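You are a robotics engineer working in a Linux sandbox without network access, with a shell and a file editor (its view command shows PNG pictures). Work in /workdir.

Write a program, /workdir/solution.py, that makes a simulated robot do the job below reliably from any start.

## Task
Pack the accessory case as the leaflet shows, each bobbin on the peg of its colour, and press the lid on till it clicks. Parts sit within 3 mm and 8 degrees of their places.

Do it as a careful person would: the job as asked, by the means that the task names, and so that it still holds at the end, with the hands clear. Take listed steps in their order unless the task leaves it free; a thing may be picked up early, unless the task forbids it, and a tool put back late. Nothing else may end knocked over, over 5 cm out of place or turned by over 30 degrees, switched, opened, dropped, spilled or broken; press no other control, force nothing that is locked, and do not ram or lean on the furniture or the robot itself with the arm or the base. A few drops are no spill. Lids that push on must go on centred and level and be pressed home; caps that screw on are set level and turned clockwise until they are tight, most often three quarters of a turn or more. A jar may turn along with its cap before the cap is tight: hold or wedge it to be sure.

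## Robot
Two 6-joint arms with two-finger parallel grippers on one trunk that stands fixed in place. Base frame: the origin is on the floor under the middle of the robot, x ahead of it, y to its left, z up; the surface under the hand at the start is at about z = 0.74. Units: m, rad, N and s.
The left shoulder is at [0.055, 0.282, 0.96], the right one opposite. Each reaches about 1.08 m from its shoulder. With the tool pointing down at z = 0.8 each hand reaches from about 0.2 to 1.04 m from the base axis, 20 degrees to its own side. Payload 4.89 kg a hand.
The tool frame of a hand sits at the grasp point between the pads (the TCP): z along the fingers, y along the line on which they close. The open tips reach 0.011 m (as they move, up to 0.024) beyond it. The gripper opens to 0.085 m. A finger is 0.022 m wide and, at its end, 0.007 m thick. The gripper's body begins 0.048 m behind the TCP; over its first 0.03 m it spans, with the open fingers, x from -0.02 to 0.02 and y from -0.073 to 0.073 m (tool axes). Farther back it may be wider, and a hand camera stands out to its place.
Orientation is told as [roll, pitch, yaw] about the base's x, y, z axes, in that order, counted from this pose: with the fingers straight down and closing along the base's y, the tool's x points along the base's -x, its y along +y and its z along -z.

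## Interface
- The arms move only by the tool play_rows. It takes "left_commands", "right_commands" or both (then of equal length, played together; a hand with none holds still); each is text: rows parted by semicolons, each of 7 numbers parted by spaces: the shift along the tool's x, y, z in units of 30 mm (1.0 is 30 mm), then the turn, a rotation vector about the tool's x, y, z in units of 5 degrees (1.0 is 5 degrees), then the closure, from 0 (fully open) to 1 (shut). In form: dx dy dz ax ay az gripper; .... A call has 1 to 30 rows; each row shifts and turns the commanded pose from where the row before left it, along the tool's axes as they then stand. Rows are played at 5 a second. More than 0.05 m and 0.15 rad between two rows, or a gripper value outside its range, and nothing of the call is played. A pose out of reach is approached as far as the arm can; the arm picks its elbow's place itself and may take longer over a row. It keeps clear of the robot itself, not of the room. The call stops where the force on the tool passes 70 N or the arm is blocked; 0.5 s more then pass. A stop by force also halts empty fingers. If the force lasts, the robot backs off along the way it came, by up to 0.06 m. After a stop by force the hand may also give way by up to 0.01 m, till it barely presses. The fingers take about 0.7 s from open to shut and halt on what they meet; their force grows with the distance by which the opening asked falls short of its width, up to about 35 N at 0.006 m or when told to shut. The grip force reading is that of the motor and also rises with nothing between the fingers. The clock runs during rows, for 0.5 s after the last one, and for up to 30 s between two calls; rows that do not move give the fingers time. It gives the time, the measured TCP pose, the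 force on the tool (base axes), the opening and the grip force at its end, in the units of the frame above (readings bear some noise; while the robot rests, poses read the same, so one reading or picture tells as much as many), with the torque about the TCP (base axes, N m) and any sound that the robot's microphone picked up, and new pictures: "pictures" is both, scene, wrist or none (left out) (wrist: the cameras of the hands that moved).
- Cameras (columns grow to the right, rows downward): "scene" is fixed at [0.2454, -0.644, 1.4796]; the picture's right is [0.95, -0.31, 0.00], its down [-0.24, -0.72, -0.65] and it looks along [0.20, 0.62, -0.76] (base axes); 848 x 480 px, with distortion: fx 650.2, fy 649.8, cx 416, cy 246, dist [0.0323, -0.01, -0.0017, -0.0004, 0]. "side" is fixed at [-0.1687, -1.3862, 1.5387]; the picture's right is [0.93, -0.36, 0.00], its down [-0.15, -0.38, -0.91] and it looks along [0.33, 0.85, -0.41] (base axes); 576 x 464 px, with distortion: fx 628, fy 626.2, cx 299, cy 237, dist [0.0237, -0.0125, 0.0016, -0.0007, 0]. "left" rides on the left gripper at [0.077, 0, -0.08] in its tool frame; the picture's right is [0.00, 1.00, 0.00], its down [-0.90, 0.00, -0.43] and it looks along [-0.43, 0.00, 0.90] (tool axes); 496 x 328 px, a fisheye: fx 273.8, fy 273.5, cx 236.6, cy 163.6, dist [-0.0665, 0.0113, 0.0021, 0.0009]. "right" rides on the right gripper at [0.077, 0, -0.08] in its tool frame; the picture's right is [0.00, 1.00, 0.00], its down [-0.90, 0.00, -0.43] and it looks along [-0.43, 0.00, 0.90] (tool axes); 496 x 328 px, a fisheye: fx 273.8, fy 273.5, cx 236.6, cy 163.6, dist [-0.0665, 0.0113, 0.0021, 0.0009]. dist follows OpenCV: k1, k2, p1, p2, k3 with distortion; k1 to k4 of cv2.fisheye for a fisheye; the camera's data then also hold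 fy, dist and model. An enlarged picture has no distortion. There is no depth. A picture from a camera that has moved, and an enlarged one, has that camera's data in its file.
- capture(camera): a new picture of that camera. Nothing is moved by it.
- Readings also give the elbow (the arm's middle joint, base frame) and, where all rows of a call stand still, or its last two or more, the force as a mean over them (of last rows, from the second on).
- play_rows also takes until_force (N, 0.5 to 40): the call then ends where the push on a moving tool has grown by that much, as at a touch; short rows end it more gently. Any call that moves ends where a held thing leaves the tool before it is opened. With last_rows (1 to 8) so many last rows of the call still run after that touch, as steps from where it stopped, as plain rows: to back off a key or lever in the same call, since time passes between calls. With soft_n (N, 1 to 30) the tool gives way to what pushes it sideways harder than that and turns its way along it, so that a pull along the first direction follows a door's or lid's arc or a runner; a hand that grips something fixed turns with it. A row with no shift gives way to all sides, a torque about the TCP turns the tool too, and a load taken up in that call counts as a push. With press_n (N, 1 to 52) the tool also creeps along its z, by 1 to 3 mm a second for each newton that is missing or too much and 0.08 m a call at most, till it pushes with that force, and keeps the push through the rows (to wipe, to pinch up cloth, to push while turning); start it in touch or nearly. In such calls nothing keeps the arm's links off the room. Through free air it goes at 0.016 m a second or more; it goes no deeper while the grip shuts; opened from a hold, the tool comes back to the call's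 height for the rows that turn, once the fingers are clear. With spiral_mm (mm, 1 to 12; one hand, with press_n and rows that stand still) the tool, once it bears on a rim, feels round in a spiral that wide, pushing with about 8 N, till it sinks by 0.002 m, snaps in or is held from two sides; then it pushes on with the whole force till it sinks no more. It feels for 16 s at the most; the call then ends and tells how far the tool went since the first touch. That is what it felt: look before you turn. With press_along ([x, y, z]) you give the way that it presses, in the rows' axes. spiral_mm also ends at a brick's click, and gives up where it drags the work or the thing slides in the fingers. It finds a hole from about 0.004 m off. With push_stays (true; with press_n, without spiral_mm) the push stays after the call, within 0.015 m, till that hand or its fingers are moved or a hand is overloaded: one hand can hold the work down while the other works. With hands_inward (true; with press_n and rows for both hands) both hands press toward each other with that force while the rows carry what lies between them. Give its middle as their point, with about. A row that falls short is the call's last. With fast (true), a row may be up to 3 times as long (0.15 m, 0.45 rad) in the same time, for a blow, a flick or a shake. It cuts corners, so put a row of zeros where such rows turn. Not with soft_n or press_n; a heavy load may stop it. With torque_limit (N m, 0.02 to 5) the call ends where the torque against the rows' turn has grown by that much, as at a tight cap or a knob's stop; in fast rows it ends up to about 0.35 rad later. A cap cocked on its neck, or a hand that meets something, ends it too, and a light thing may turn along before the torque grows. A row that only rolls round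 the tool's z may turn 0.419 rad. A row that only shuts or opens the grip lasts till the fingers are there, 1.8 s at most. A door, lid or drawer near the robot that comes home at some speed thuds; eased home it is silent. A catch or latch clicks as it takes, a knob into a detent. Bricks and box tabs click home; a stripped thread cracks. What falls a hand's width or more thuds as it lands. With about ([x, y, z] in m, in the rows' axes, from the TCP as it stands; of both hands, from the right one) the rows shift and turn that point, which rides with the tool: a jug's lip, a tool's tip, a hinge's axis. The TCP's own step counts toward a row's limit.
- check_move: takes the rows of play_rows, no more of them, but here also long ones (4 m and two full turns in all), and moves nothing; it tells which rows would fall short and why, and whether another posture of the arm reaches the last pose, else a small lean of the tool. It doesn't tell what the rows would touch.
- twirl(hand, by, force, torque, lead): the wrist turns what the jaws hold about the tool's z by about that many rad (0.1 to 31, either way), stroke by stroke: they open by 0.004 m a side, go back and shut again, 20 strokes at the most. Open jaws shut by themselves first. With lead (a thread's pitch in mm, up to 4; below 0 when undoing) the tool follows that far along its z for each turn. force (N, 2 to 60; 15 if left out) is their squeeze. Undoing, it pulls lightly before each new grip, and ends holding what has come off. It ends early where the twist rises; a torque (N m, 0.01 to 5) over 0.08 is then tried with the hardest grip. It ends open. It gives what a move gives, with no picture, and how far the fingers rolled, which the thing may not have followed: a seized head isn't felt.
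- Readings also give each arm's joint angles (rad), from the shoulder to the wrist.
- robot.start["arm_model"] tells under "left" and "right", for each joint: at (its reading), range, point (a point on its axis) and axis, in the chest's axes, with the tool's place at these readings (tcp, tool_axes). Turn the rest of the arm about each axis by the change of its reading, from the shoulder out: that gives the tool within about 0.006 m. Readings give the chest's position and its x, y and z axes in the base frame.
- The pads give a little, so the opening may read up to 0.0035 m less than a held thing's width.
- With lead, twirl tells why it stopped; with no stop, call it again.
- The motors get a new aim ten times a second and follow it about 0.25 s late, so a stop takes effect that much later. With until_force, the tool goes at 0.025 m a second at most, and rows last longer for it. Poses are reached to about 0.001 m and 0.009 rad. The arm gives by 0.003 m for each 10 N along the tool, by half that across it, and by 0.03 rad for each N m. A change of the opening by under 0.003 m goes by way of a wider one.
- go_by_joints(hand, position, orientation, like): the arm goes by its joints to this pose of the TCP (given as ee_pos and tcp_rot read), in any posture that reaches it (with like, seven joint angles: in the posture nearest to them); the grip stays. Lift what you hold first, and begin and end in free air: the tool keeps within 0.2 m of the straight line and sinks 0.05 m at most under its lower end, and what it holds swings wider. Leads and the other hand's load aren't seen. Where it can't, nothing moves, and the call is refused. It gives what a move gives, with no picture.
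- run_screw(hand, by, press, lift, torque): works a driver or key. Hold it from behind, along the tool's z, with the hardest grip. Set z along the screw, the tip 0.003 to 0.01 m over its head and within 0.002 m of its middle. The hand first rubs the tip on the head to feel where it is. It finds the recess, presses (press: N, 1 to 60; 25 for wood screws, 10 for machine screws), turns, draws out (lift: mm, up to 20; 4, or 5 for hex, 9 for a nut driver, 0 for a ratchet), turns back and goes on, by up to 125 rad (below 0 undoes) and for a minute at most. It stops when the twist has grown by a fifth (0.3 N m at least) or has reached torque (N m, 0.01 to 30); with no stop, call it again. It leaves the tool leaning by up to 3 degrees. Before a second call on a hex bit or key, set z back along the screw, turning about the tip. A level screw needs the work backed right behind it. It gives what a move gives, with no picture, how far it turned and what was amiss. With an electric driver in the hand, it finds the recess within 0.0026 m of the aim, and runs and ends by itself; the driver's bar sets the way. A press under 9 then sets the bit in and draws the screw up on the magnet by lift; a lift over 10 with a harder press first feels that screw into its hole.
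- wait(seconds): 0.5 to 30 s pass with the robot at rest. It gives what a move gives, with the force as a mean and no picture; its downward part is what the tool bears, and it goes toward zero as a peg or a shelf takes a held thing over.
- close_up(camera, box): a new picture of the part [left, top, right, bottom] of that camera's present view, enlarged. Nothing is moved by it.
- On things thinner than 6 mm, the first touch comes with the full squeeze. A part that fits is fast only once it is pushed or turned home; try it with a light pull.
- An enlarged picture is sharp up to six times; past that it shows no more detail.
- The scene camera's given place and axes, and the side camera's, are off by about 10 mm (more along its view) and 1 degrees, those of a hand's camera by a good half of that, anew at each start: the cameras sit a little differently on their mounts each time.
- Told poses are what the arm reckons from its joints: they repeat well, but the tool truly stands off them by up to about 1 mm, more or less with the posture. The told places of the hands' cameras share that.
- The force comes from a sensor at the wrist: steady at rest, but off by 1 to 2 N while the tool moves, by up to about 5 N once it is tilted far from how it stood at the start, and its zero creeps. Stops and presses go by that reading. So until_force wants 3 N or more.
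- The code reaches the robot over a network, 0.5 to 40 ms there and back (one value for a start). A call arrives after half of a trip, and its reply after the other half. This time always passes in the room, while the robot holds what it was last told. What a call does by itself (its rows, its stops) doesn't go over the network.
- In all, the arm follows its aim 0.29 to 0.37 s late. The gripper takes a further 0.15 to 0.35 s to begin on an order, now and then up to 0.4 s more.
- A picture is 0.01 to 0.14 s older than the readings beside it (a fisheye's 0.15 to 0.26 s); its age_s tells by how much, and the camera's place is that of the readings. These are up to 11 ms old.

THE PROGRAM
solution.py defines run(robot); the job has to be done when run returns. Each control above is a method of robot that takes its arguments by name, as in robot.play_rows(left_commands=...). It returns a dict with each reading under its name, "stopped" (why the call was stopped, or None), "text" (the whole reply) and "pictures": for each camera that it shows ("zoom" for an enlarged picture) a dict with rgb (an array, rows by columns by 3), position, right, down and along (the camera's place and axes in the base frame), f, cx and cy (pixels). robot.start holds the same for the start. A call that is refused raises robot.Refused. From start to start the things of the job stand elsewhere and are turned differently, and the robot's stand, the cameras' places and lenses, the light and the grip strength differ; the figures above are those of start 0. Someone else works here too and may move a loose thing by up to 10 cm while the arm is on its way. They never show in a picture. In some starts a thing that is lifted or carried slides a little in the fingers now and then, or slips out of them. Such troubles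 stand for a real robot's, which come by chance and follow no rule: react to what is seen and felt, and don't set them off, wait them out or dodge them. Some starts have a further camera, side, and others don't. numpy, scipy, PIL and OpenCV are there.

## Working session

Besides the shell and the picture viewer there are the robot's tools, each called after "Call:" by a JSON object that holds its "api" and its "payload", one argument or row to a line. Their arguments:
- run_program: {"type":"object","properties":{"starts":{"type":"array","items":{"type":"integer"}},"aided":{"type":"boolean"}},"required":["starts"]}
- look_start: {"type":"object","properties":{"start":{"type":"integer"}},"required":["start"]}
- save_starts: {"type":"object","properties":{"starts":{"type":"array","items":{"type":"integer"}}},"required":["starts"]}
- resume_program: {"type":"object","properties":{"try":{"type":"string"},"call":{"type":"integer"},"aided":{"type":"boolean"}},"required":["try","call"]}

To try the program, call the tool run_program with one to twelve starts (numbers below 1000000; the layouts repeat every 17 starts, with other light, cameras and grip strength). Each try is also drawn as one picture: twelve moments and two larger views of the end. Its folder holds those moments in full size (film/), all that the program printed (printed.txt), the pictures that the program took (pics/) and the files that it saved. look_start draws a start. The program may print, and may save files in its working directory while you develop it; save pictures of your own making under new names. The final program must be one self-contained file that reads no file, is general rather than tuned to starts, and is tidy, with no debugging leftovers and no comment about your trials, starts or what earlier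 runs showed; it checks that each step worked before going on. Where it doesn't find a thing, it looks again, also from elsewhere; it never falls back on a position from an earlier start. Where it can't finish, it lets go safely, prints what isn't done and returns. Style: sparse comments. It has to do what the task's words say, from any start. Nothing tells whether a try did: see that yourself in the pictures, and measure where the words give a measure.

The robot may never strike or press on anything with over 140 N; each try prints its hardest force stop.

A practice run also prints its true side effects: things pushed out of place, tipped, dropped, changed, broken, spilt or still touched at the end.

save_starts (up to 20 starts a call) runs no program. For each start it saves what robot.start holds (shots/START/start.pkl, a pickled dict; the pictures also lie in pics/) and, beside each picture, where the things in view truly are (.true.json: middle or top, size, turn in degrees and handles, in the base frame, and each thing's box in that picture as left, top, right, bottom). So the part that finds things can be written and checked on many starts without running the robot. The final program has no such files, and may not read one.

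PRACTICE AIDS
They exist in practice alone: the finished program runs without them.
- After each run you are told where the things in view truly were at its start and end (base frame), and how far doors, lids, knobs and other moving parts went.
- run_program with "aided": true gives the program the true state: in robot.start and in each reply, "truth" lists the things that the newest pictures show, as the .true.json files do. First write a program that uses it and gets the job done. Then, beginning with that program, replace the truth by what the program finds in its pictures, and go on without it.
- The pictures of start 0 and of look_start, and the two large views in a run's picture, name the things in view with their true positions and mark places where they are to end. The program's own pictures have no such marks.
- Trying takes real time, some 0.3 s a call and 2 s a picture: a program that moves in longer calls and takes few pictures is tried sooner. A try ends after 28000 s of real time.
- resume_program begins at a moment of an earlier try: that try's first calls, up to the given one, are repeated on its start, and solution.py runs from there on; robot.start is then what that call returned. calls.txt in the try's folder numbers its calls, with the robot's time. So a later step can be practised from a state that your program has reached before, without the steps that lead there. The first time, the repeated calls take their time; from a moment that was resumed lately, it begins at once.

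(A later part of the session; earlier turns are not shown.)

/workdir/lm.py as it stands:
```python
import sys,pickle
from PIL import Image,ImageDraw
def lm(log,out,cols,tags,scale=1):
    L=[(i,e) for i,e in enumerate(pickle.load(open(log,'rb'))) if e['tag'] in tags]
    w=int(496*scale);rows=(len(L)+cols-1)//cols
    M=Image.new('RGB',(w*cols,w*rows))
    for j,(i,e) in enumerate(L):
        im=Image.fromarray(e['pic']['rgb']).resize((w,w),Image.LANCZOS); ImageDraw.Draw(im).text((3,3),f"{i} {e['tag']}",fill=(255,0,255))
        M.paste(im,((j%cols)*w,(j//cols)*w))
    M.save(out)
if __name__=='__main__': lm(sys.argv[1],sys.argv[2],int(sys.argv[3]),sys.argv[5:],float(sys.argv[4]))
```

View /workdir/view/a.png

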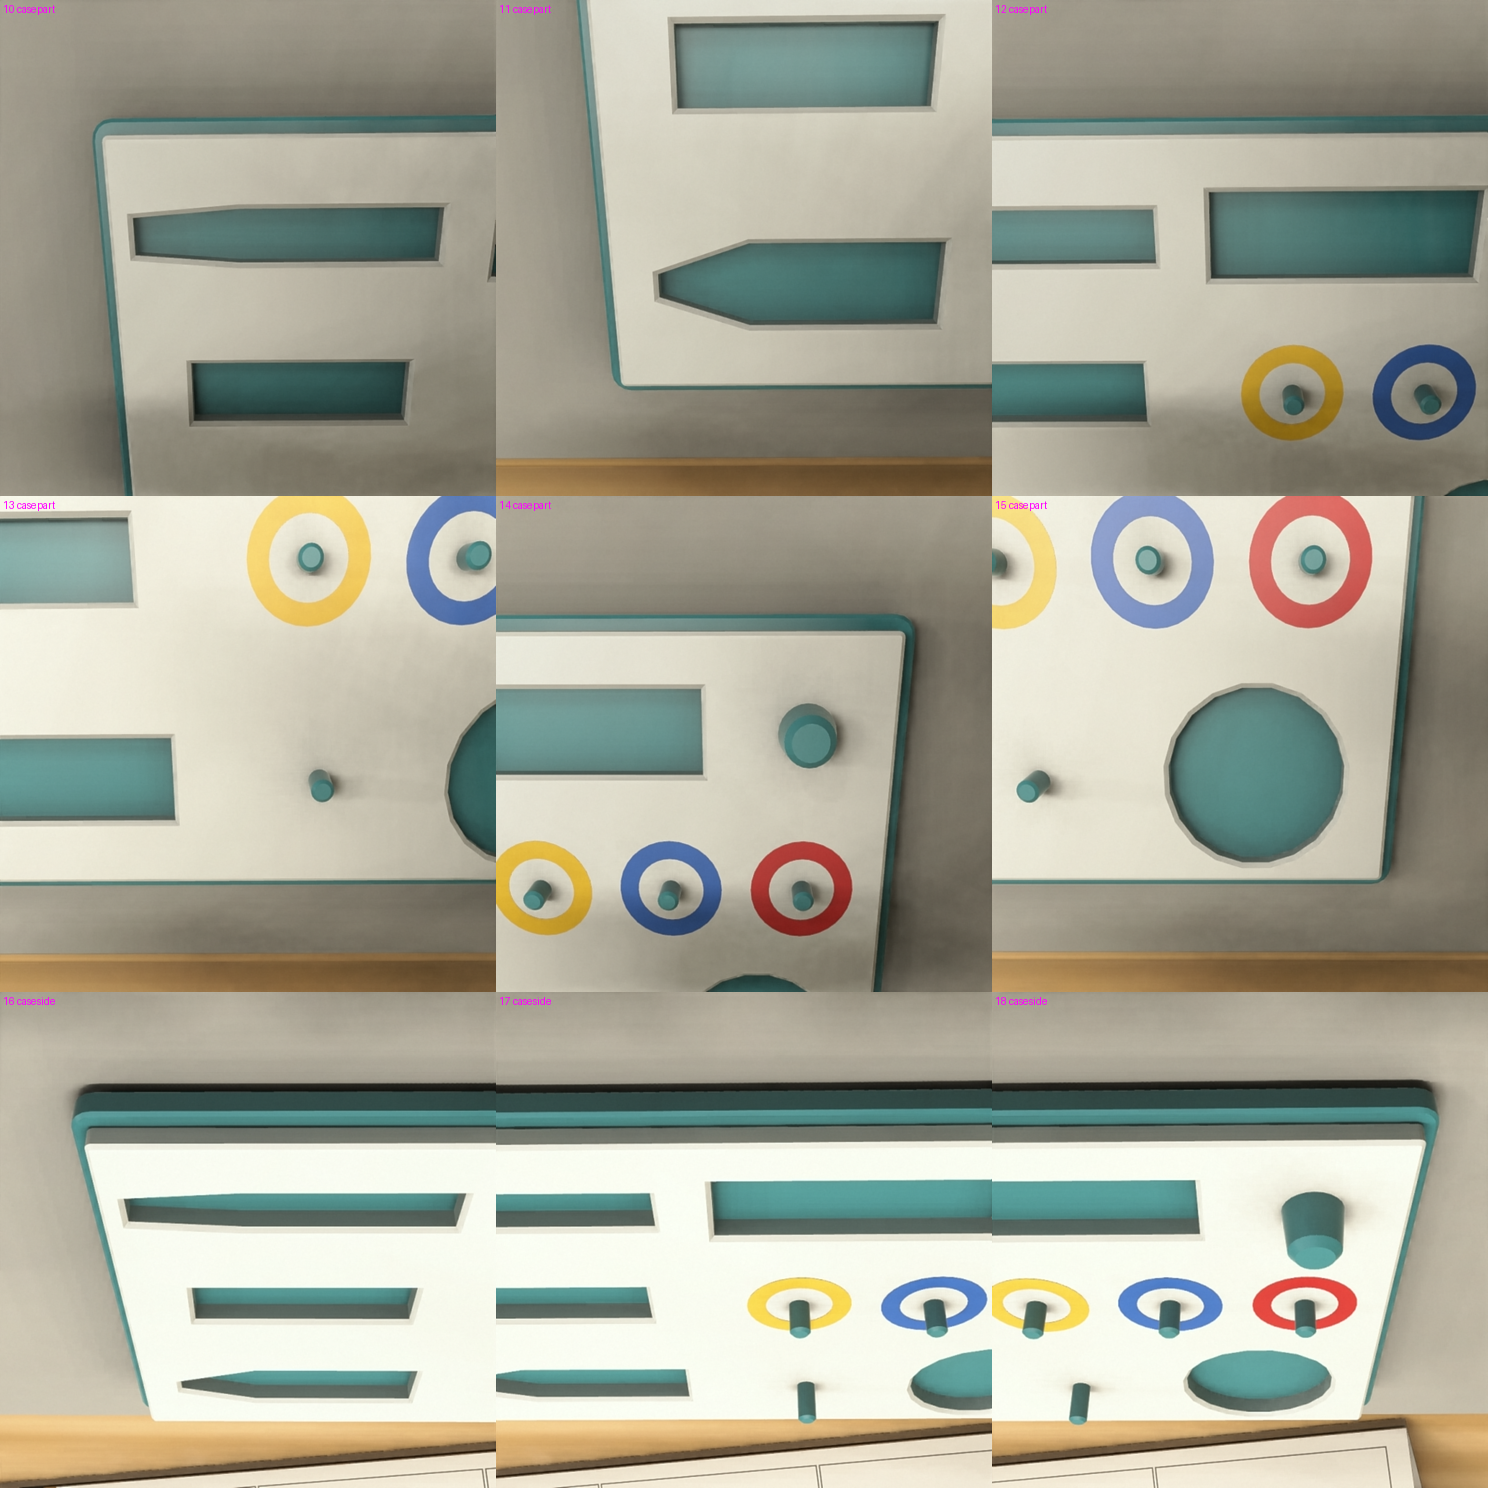

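View /workdir/view/b.png

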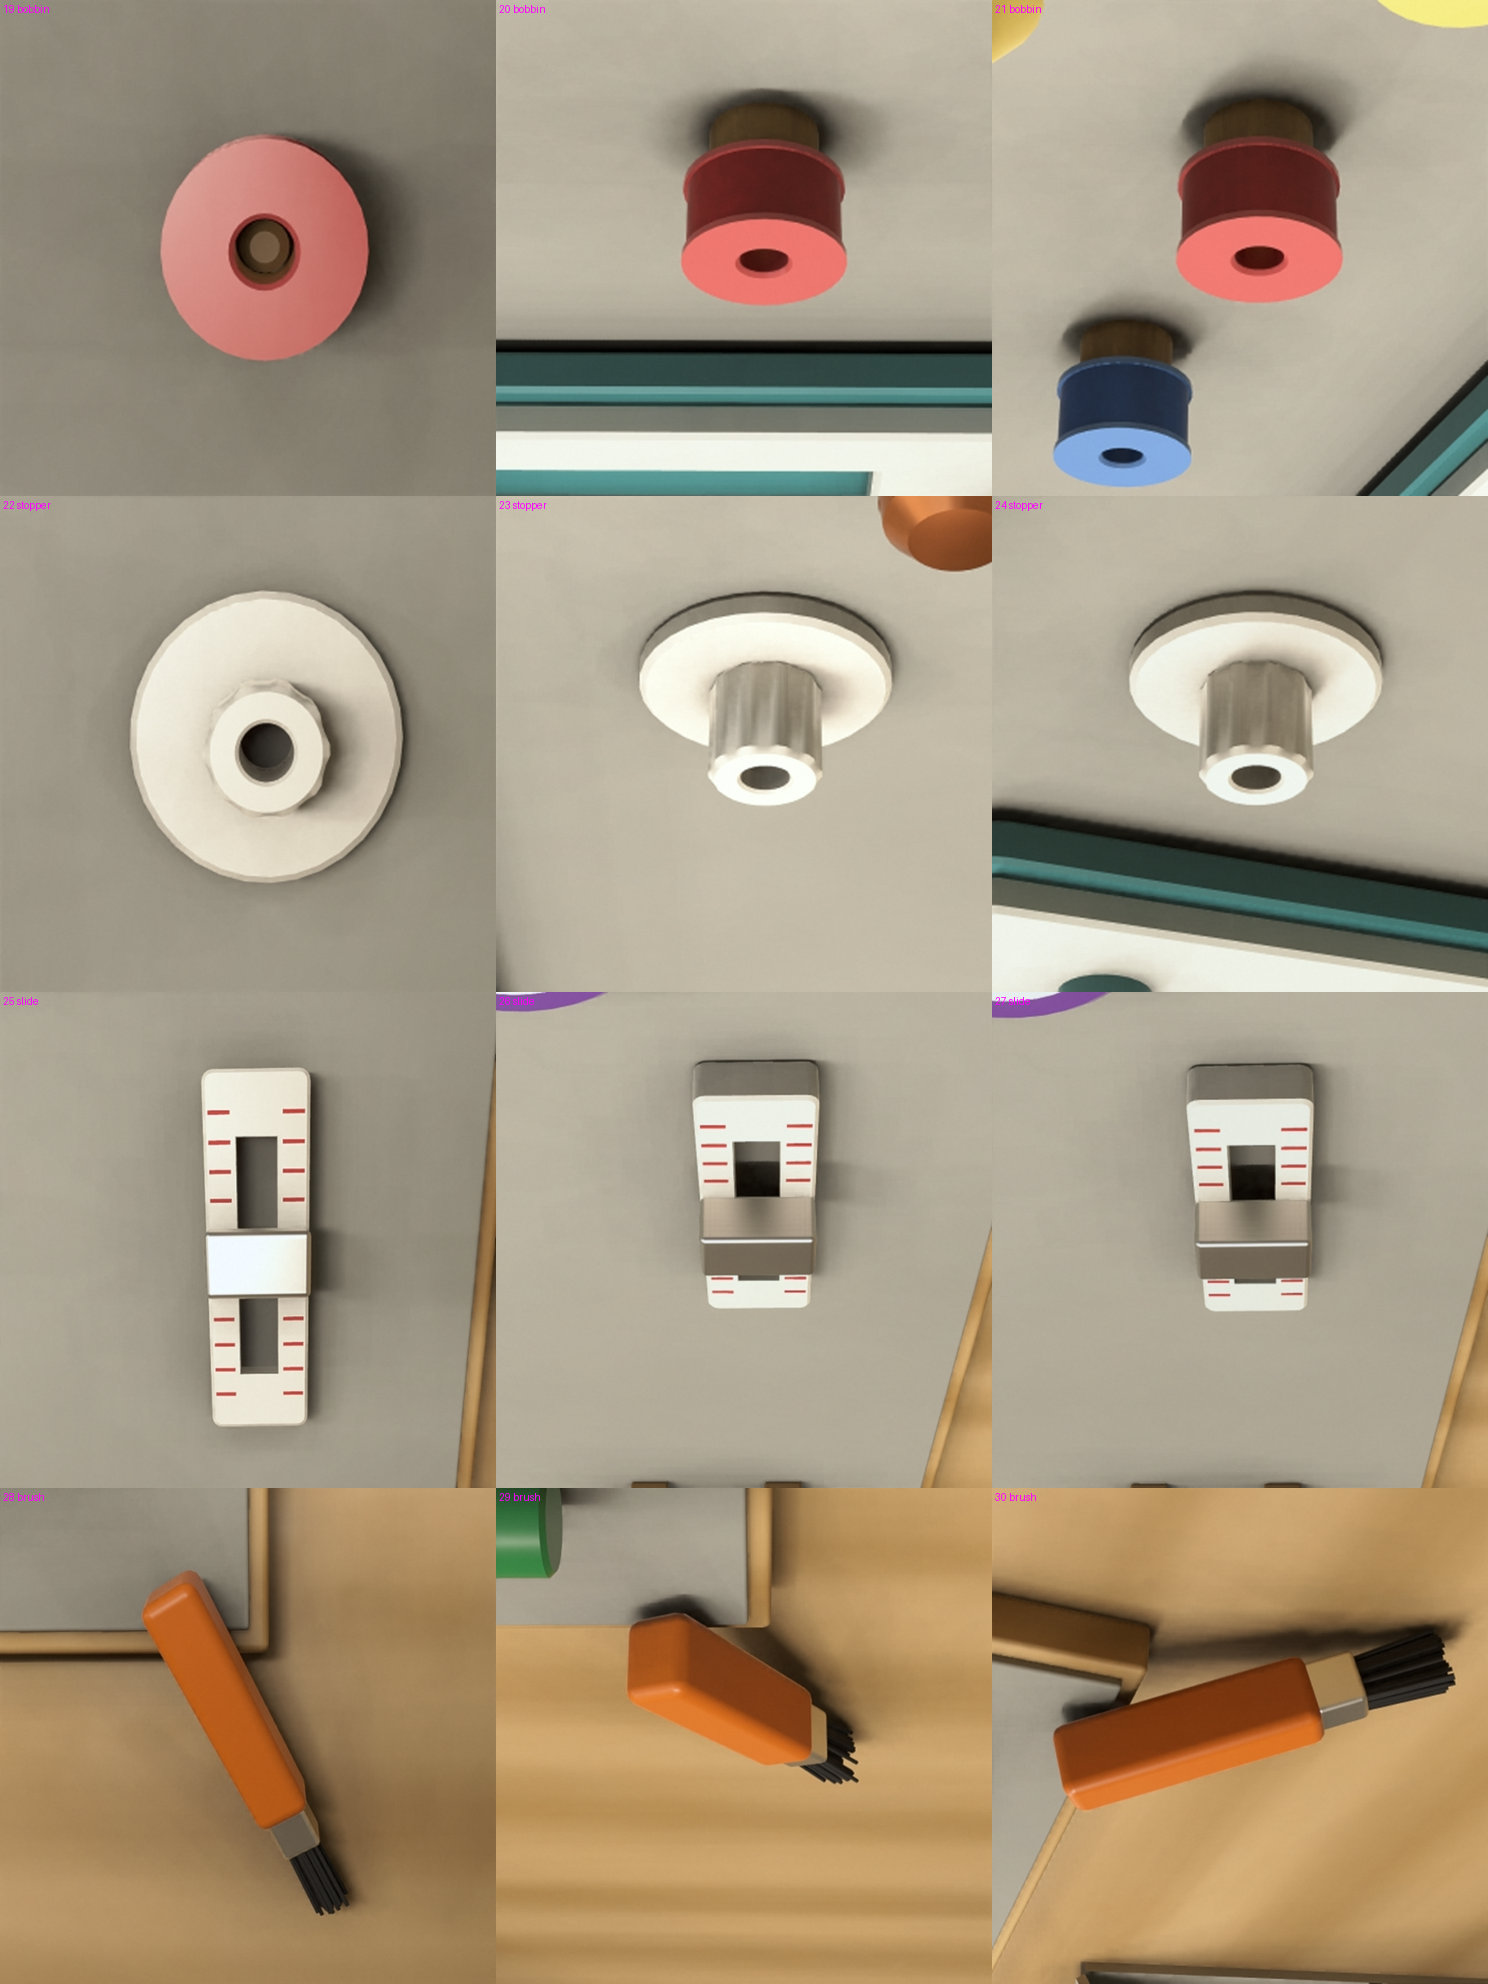

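View /workdir/view/c.png

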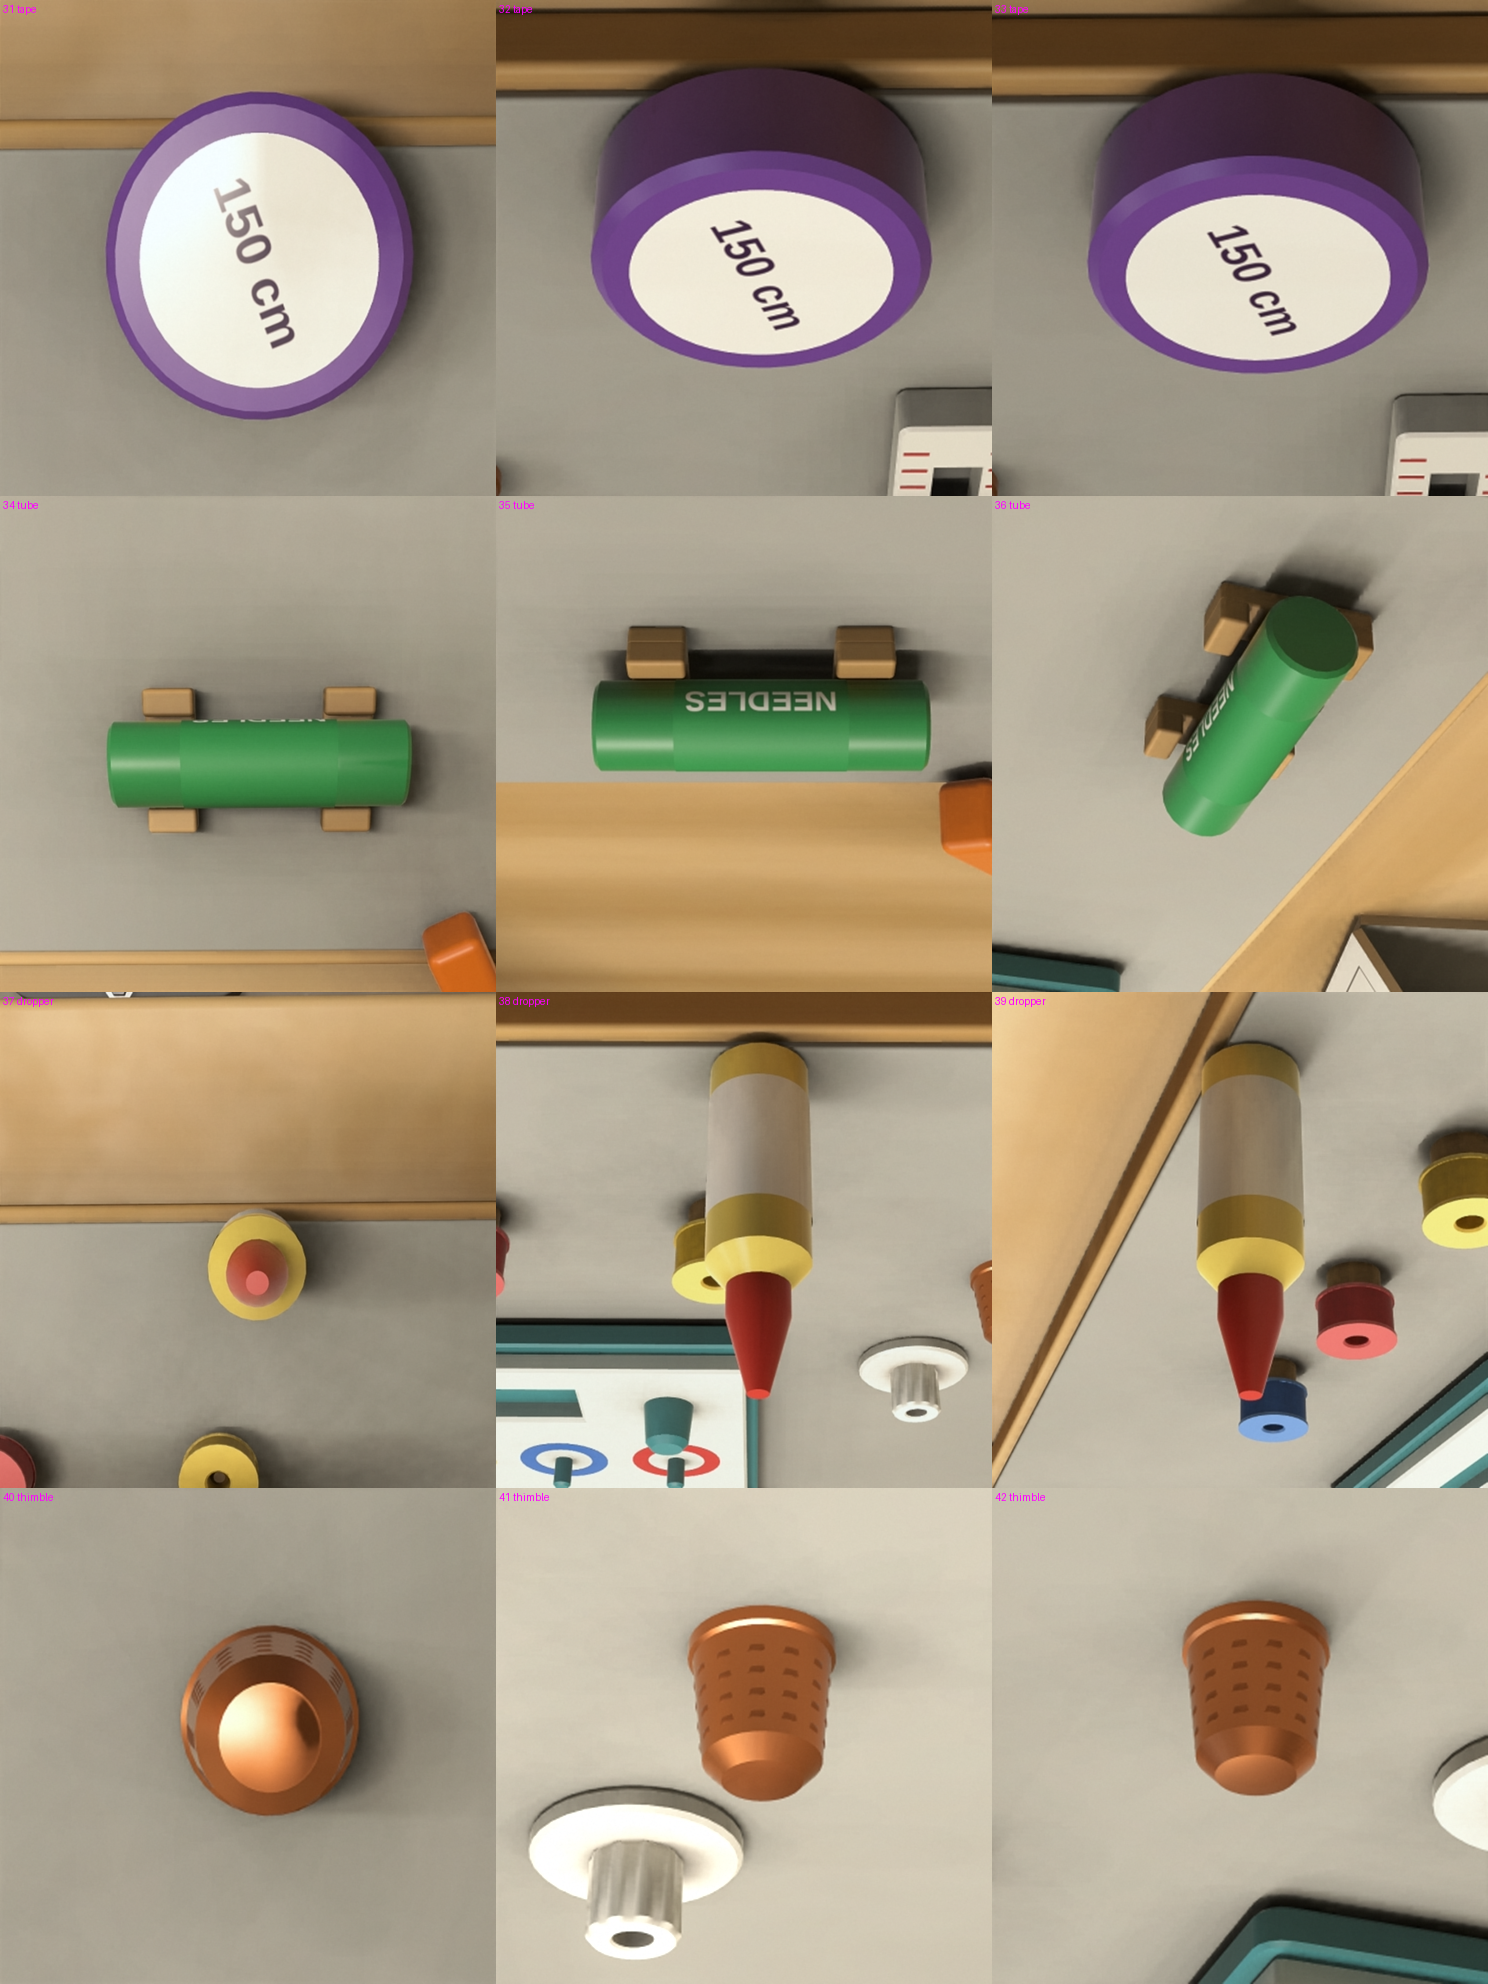

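```bash
cd /workdir; cat > dev/rect.py <<'EOF'
import pickle,numpy as np,cv2,sys
L=pickle.load(open('runs/003_start13/log.pkl','rb'))
def rect(p,z,x0,y0,res,H,W):
    X,Y=np.meshgrid(x0-np.arange(H)*res,y0-np.arange(W)*res,indexing='ij')
    P=np.stack([X,Y,np.full_like(X,z)],-1)-p['position']
    d=P@p['along'];u=p['cx']+p['f']*(P@p['right'])/d;v=p['cy']+p['f']*(P@p['down'])/d
    return cv2.remap(p['rgb'],u.astype('f4'),v.astype('f4'),cv2.INTER_CUBIC)
im=rect(L[0]['pic'],0.769,0.57+.085,0.005+.12,0.0002,850,1200)
for i in range(0,1200,50): cv2.line(im,(i,0),(i,8),(255,0,255)); cv2.putText(im,str(120-i//5),(i,20),0,.35,(255,0,255))
for i in range(25,850,50): cv2.line(im,(0,i),(8,i),(255,0,255)); cv2.putText(im,str(85-i//5),(10,i+4),0,.35,(255,0,255))
cv2.imwrite('view/a.png',im[...,::-1])
for i in (0,10,19): print(L[i]['box'],L[i]['pic']['f'])
from scipy.spatial.transform import Rotation as Rot
R0=np.diag([-1.,1,-1])
for e in L[:6]+L[-3:]:
    R=Rot.from_euler('xyz',e['rpy']).as_matrix()@R0;p=e['pic']
    print(R.T@(p['position']-e['pos']),R.T@p['along'],R.T@p['right'],e['q'])
EOF
python3 dev/rect.py; python3 lm.py runs/003_start13/log.pkl view/b.png 4 .75 fingers lid
```

```text
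[np.float64(89.32276344612083), 0, np.float64(384.2990006667387), np.float64(285.5088632525719)] 332.9
[np.float64(158.22854287579867), np.float64(20.890503400168782), np.float64(316.14410680053885), np.float64(178.80606732490895)] 732.7
[np.float64(208.63823012632025), np.float64(37.448297196468246), np.float64(263.5022748158067), np.float64(92.31234188595468)] 1850.3
[ 0.0769  0.0005 -0.0804] [-0.4306  0.0022  0.9026] [-4.0e-04  1.0e+00 -2.6e-03] [0.487, 0.442, 0.0, 1.583, 2.023, 1.571, 0.489]
[ 0.077199    0.00056029 -0.08014643] [-0.43069351  0.00119497  0.90251467] [-5.04580148e-04  1.00000510e+00 -1.54899394e-03] [0.419, 0.627, 0.0, 1.251, 1.639, 1.468, 0.407]
[ 0.07751217  0.00045927 -0.08062501] [-0.42835852  0.00197192  0.90357143] [ 6.43832678e-05  9.99996258e-01 -2.09992583e-03] [0.471, 0.436, 0.0, 1.588, 2.021, 1.569, -0.318]
[ 0.07763922  0.00027846 -0.08045504] [-4.28898887e-01 -7.11105568e-04  9.03359988e-01] [-1.09992760e-03  1.00000244e+00  2.02200208e-04] [0.461, 0.445, 0.0, 1.576, 2.023, 1.569, -1.107]
[ 0.077286   -0.00034257 -0.08047948] [-0.42885829  0.00113254  0.90336246] [ 1.27187656e-04  1.00000455e+00 -1.28377658e-03] [0.246, 0.332, 0.0, 1.85, 2.267, 1.237, -1.307]
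[ 0.07624769  0.00040574 -0.0803507 ] [-4.32230360e-01  8.03319099e-04  9.01744599e-01] [-7.20721359e-04  1.00000149e+00 -1.20143547e-03] [0.496, 0.457, 0.0, 1.559, 2.019, 1.567, 1.278]
[ 0.07707302  0.00030054 -0.07988216] [-4.30329977e-01 -1.12671226e-04  9.02626405e-01] [-0.00258802  1.00001604 -0.00108194] [1.164, 0.67, 0.0, 1.487, 2.384, 2.047, 1.101]
[ 7.67736618e-02  2.63122381e-05 -7.95931163e-02] [-4.31507003e-01 -6.26401218e-04  9.02152650e-01] [-6.11195412e-04  1.00002443e+00  3.16599881e-04] [0.681, 0.421, 0.0, 1.995, 2.878, 1.316, -0.471]
[ 7.67736618e-02  2.63122381e-05 -7.95931163e-02] [-4.31507003e-01 -6.26401218e-04  9.02152650e-01] [-6.11195412e-04  1.00002443e+00  3.16599881e-04] [0.681, 0.421, 0.0, 1.995, 2.878, 1.316, -0.471]
```

View /workdir/view/a.png

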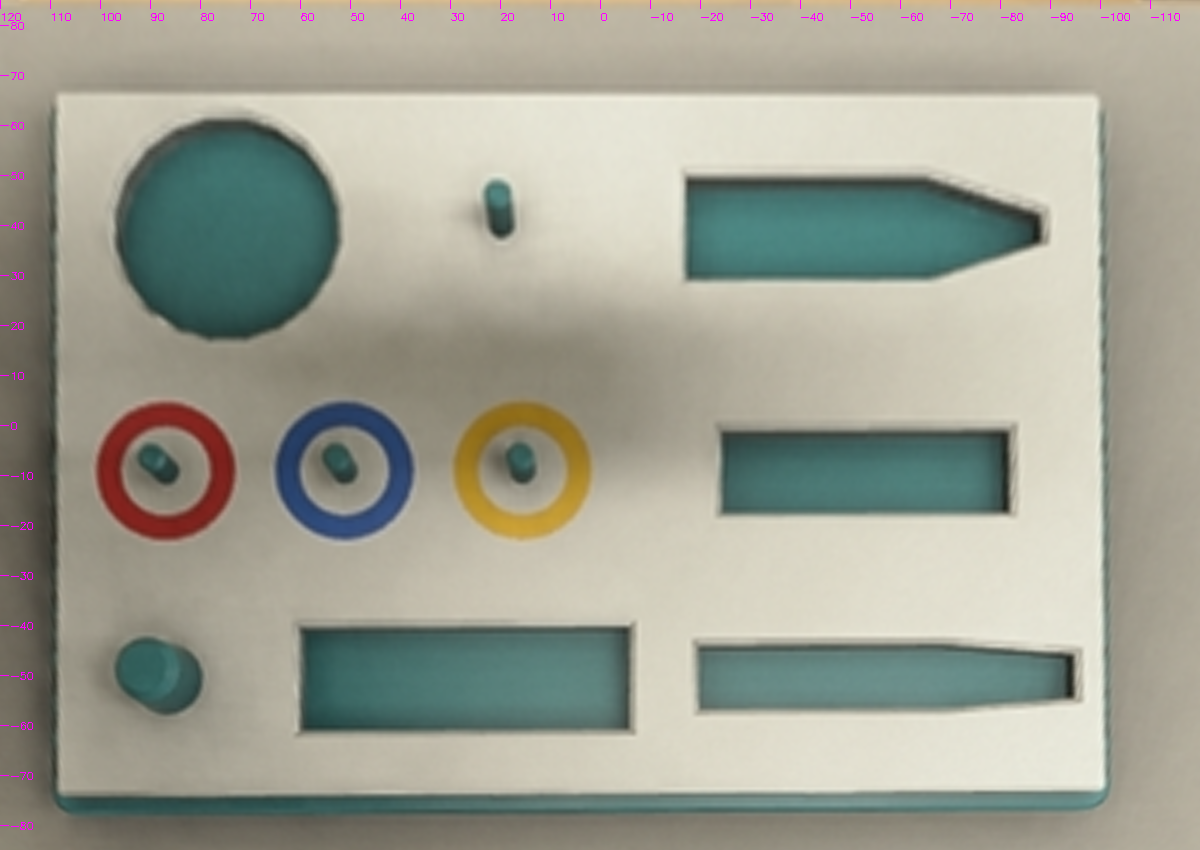

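View /workdir/view/b.png

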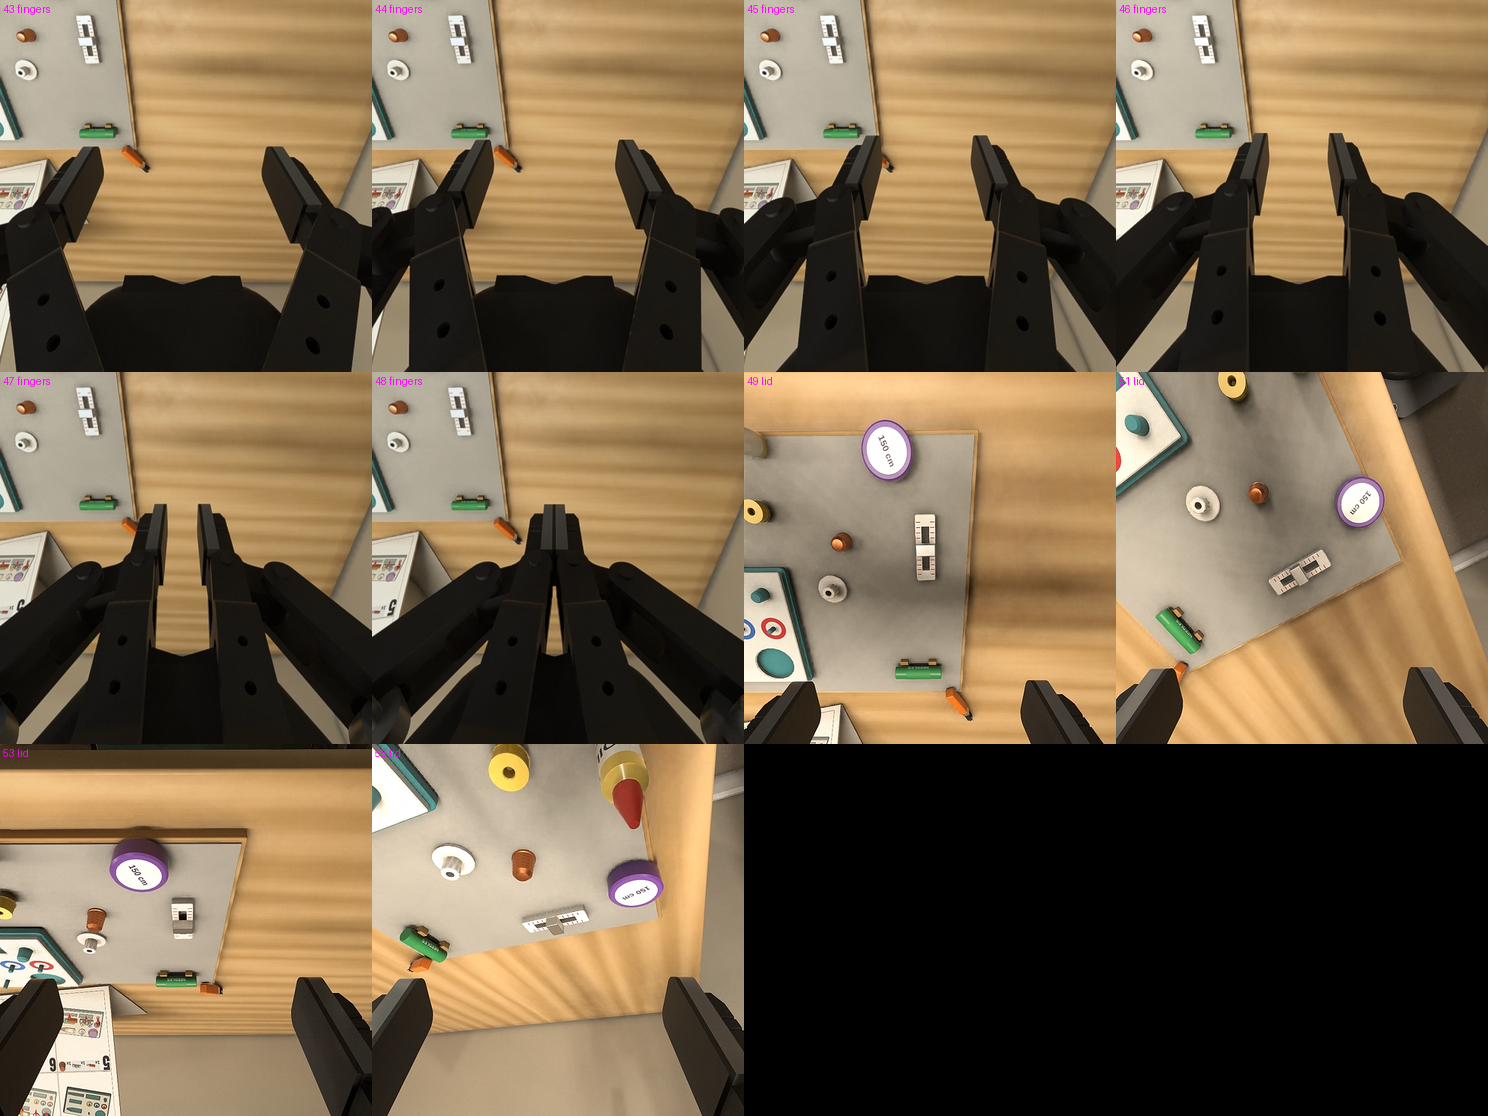

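```bash
cd /workdir; cat > dev/ba.py <<'EOF'
import pickle,numpy as np,cv2
from scipy.spatial.transform import Rotation as Rot
from scipy.optimize import least_squares
L=[e for e in pickle.load(open('runs/003_start13/log.pkl','rb')) if e['tag'].startswith('case')]
G=dict(ringx=-5.6,r1=82.5,r2=46.8,r3=11.3,ro=13.8,ri=9,
 tx=43,ty=70.5,tr=22.3, dx=43,dy0=-21.3,dy1=-71,dy2=-92.5,dw=10.5,dw2=3,
 nx=-6,ny0=-28.4,ny1=-86.5,nw=8.5, sx=-47.2,sy0=55.8,sy1=-10.6,sw=10.5,
 bx=-47,by0=-23.7,by1=-73,by2=-99.3,bw=6.5,bw2=4.8,lip=-1)
keys=list(G)
def circ(x,y,r,z,n=40):
    a=np.arange(n)*2*np.pi/n;d=np.stack([np.cos(a),np.sin(a),0*a],1)
    return np.array([x,y,z])+r*d,d
def poly(V,z,n=10):
    V=np.array(V,float);P=[];N=[];c=V.mean(0)
    for a,b in zip(V,np.roll(V,-1,0)):
        t=np.linspace(.12,.88,n)[:,None];p=a+t*(b-a);nn=np.array([b[1]-a[1],a[0]-b[0]]);nn/=np.linalg.norm(nn)
        if nn@(a-c)<0:nn=-nn
        P.append(np.c_[p,np.full(n,z)]);N.append(np.tile([*nn,0],(n,1)))
    return np.vstack(P),np.vstack(N)
def pocket(x,ys,ws,z):
    return poly([(x+w,y) for y,w in zip(ys,ws)]+[(x-w,y) for y,w in zip(ys,ws)][::-1],z)
def model(g):
    C=[]
    for k in('r1','r2','r3'):
        C.append(circ(g['ringx'],g[k],g['ro'],0));p,n=circ(g['ringx'],g[k],g['ri'],0);C.append((p,-n))
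    z=g['lip']
    C+=[circ(g['tx'],g['ty'],g['tr'],z),pocket(g['dx'],[g['dy0'],g['dy1'],g['dy2']],[g['dw'],g['dw'],g['dw2']],z),
        pocket(g['nx'],[g['ny0'],g['ny1']],[g['nw']]*2,z),pocket(g['sx'],[g['sy0'],g['sy1']],[g['sw']]*2,z),
        pocket(g['bx'],[g['by0'],g['by1'],g['by2']],[g['bw'],g['bw'],g['bw2']],z)]
    return np.vstack([c[0] for c in C])*1e-3,np.vstack([c[1] for c in C])
def unpack(x):
    g=dict(zip(keys,x[:len(keys)]));o=len(keys)
    return g,x[o:o+6],x[o+6:o+12],x[o+12:].reshape(-1,6)
def cam(e,he,nz):
    p=e['pic'];A=np.stack([p['right'],p['down'],p['along']],1);A=Rot.from_matrix(A).as_matrix()
    C=p['position']+A@he[:3]*1e-3+nz[:3]*1e-3
    return C,Rot.from_rotvec(nz[3:]*1e-3).as_matrix()@A@Rot.from_rotvec(he[3:]*1e-3).as_matrix()
def proj(e,C,A,P):
    v=(P-C)@A;p=e['pic'];return np.array([p['cx'],p['cy']])+p['f']*v[:,:2]/v[:,2:]
def world(cp,P): return P@Rot.from_rotvec(cp[3:]*1e-3).as_matrix().T+np.array([.57,.005,.769])+cp[:3]*1e-3
x=np.r_[list(G.values()),np.zeros(12+6*len(L))]
x[len(keys):len(keys)+3]=[-4.2,3.3,1.6]
if __name__=='__main__':
  use=list(range(10))
  for it,reach in enumerate([8,6,4,3,12,8,5,3,3]):
    if it==4: use=list(range(16))
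    g,he,cp,nz=unpack(x);P,N=model(g);obs=[]
    for i in use:
        e=L[i];C,A=cam(e,he,nz[i]);u=proj(e,C,A,world(cp,P));T=np.cross(N,[0,0,1])
        t=proj(e,C,A,world(cp,P+T*1e-4))-u;n=np.c_[t[:,1],-t[:,0]];n/=np.linalg.norm(n,axis=1)[:,None]
        n*=np.sign(((proj(e,C,A,world(cp,P+N*1e-4))-u)*n).sum(1))[:,None]
        r=reach if (i>=10 or it<4) else 3
        o=np.arange(-r-1,r+2);S=u[:,None]+o[None,:,None]*n[:,None]
        im=cv2.GaussianBlur(e['pic']['rgb'].min(2).astype('f4'),(0,0),.7)
        pr=cv2.remap(im,S[...,0].astype('f4'),S[...,1].astype('f4'),cv2.INTER_LINEAR)
        gr=pr[:,2:]-pr[:,:-2];k=gr.argmax(1);kk=np.clip(k,1,2*r-1);ar=np.arange(len(k))
        a,b,c=gr[ar,kk-1],gr[ar,kk],gr[ar,kk+1];d=kk-r+.5*(a-c)/(a-2*b+c-1e-6)
        ok=(k==kk)&(b>15)&(u>r+3).all(1)&(u<492-r).all(1)
        obs.append((i,ok,(u+d[:,None]*n)[ok],n[ok]))
    def res(x,split=False):
        g,he,cp,nz=unpack(x);W=world(cp,model(g)[0]);R=[]
        for i,ok,m,n in obs:
            C,A=cam(L[i],he,nz[i]);R.append(((proj(L[i],C,A,W[ok])-m)*n).sum(1)/.3)
        if split:return R
        return np.concatenate(R+[(nz/[.3,.3,.3,.7,.7,.7]).ravel(),(x[:len(keys)]-list(G.values()))/np.array([5 if k not in('ringx','r2') else .01 for k in keys]),he/30,[(g['r1']-g['r3']-71.2)/5,(g['tx']-g['dx'])/5]])
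    x=least_squares(res,x,loss='soft_l1',max_nfev=12).x
    print(it,[round(float(np.median(abs(r))*.3),2) for r in res(x,True)])
  g,he,cp,nz=unpack(x)
  print({k:round(float(v),2) for k,v in g.items()});print('he',he.round(2),'case',cp.round(2));print(nz.round(2))
  pickle.dump(x,open('dev/ba.pkl','wb'))
EOF
time python3 dev/ba.py
```

```text
0 [0.15, 0.18, 0.14, 0.18, 0.26, 0.13, 0.23, 0.32, 0.17, 0.2]
1 [0.08, 0.07, 0.07, 0.07, 0.1, 0.07, 0.08, 0.09, 0.13, 0.09]
2 [0.08, 0.06, 0.07, 0.07, 0.08, 0.07, 0.09, 0.09, 0.12, 0.08]
3 [0.08, 0.06, 0.07, 0.07, 0.08, 0.07, 0.08, 0.08, 0.12, 0.08]
4 [0.11, 0.1, 0.09, 0.11, 0.06, 0.12, 0.12, 0.13, 0.1, 0.11, 0.28, 0.18, 0.12, 0.22, 0.12, 0.24]
5 [0.11, 0.09, 0.08, 0.1, 0.05, 0.11, 0.12, 0.12, 0.1, 0.1, 0.42, 0.09, 0.09, 0.11, 0.09, 0.14]
6 [0.11, 0.1, 0.08, 0.1, 0.05, 0.11, 0.12, 0.12, 0.1, 0.09, 0.36, 0.08, 0.1, 0.1, 0.08, 0.14]
7 [0.11, 0.1, 0.09, 0.11, 0.05, 0.11, 0.13, 0.12, 0.09, 0.1, 0.19, 0.08, 0.1, 0.12, 0.08, 0.15]
8 [0.11, 0.1, 0.09, 0.1, 0.05, 0.11, 0.12, 0.12, 0.09, 0.11, 0.19, 0.08, 0.09, 0.13, 0.09, 0.16]
{'ringx': -5.6, 'r1': 82.81, 'r2': 46.8, 'r3': 10.79, 'ro': 13.92, 'ri': 8.99, 'tx': 44.34, 'ty': 70.7, 'tr': 22.68, 'dx': 44.39, 'dy0': -22.73, 'dy1': -72.46, 'dy2': -96.02, 'dw': 10.6, 'dw2': 3.0, 'nx': -5.66, 'ny0': -29.73, 'ny1': -89.06, 'nw': 8.62, 'sx': -47.65, 'sy0': 56.31, 'sy1': -11.04, 'sw': 10.61, 'bx': -47.72, 'by0': -24.7, 'by1': -75.24, 'by2': -102.09, 'bw': 6.73, 'bw2': 4.7, 'lip': -1.27}
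he [  0.27   1.22  -2.45  -8.1  -10.01   2.34] case [-0.23  2.74 -0.29  3.17 -1.27 -0.91]
[[-0.03 -0.01 -0.02  0.    0.32 -0.33]
 [-0.06 -0.06  0.03  0.38 -0.26  0.52]
 [ 0.2  -0.03 -0.12 -0.81 -0.23 -0.44]
 [-0.02 -0.09  0.01 -0.28 -0.04  0.87]
 [ 0.32  0.04  0.32 -0.25 -0.55  0.57]
 [ 0.03  0.03 -0.19 -0.2   0.07  0.21]
 [ 0.16  0.09 -0.41 -0.21 -0.37  0.11]
 [ 0.09 -0.01 -0.23 -0.13  0.26  0.48]
 [-0.    0.14  0.15  0.68 -0.07 -0.56]
 [-0.13 -0.02 -0.37  1.3   0.19  0.94]
 [-0.32 -0.06  0.51 -0.05  0.03 -0.43]
 [-0.11 -0.23  0.07  0.04  0.37 -0.18]
 [-0.24 -0.22  0.08  0.41 -0.19  0.38]
 [-0.08  0.13  0.14 -1.34  0.08 -0.75]
 [ 0.07  0.03  0.12 -0.1   0.05  0.06]
 [ 0.14  0.24 -0.1   0.14 -0.11 -0.69]
 [ 0.    0.    0.    0.    0.    0.  ]
 [ 0.    0.    0.    0.    0.    0.  ]
 [ 0.    0.    0.    0.    0.    0.  ]]
real	0m26.637s
user	0m37.889s
sys	0m0.370s
```

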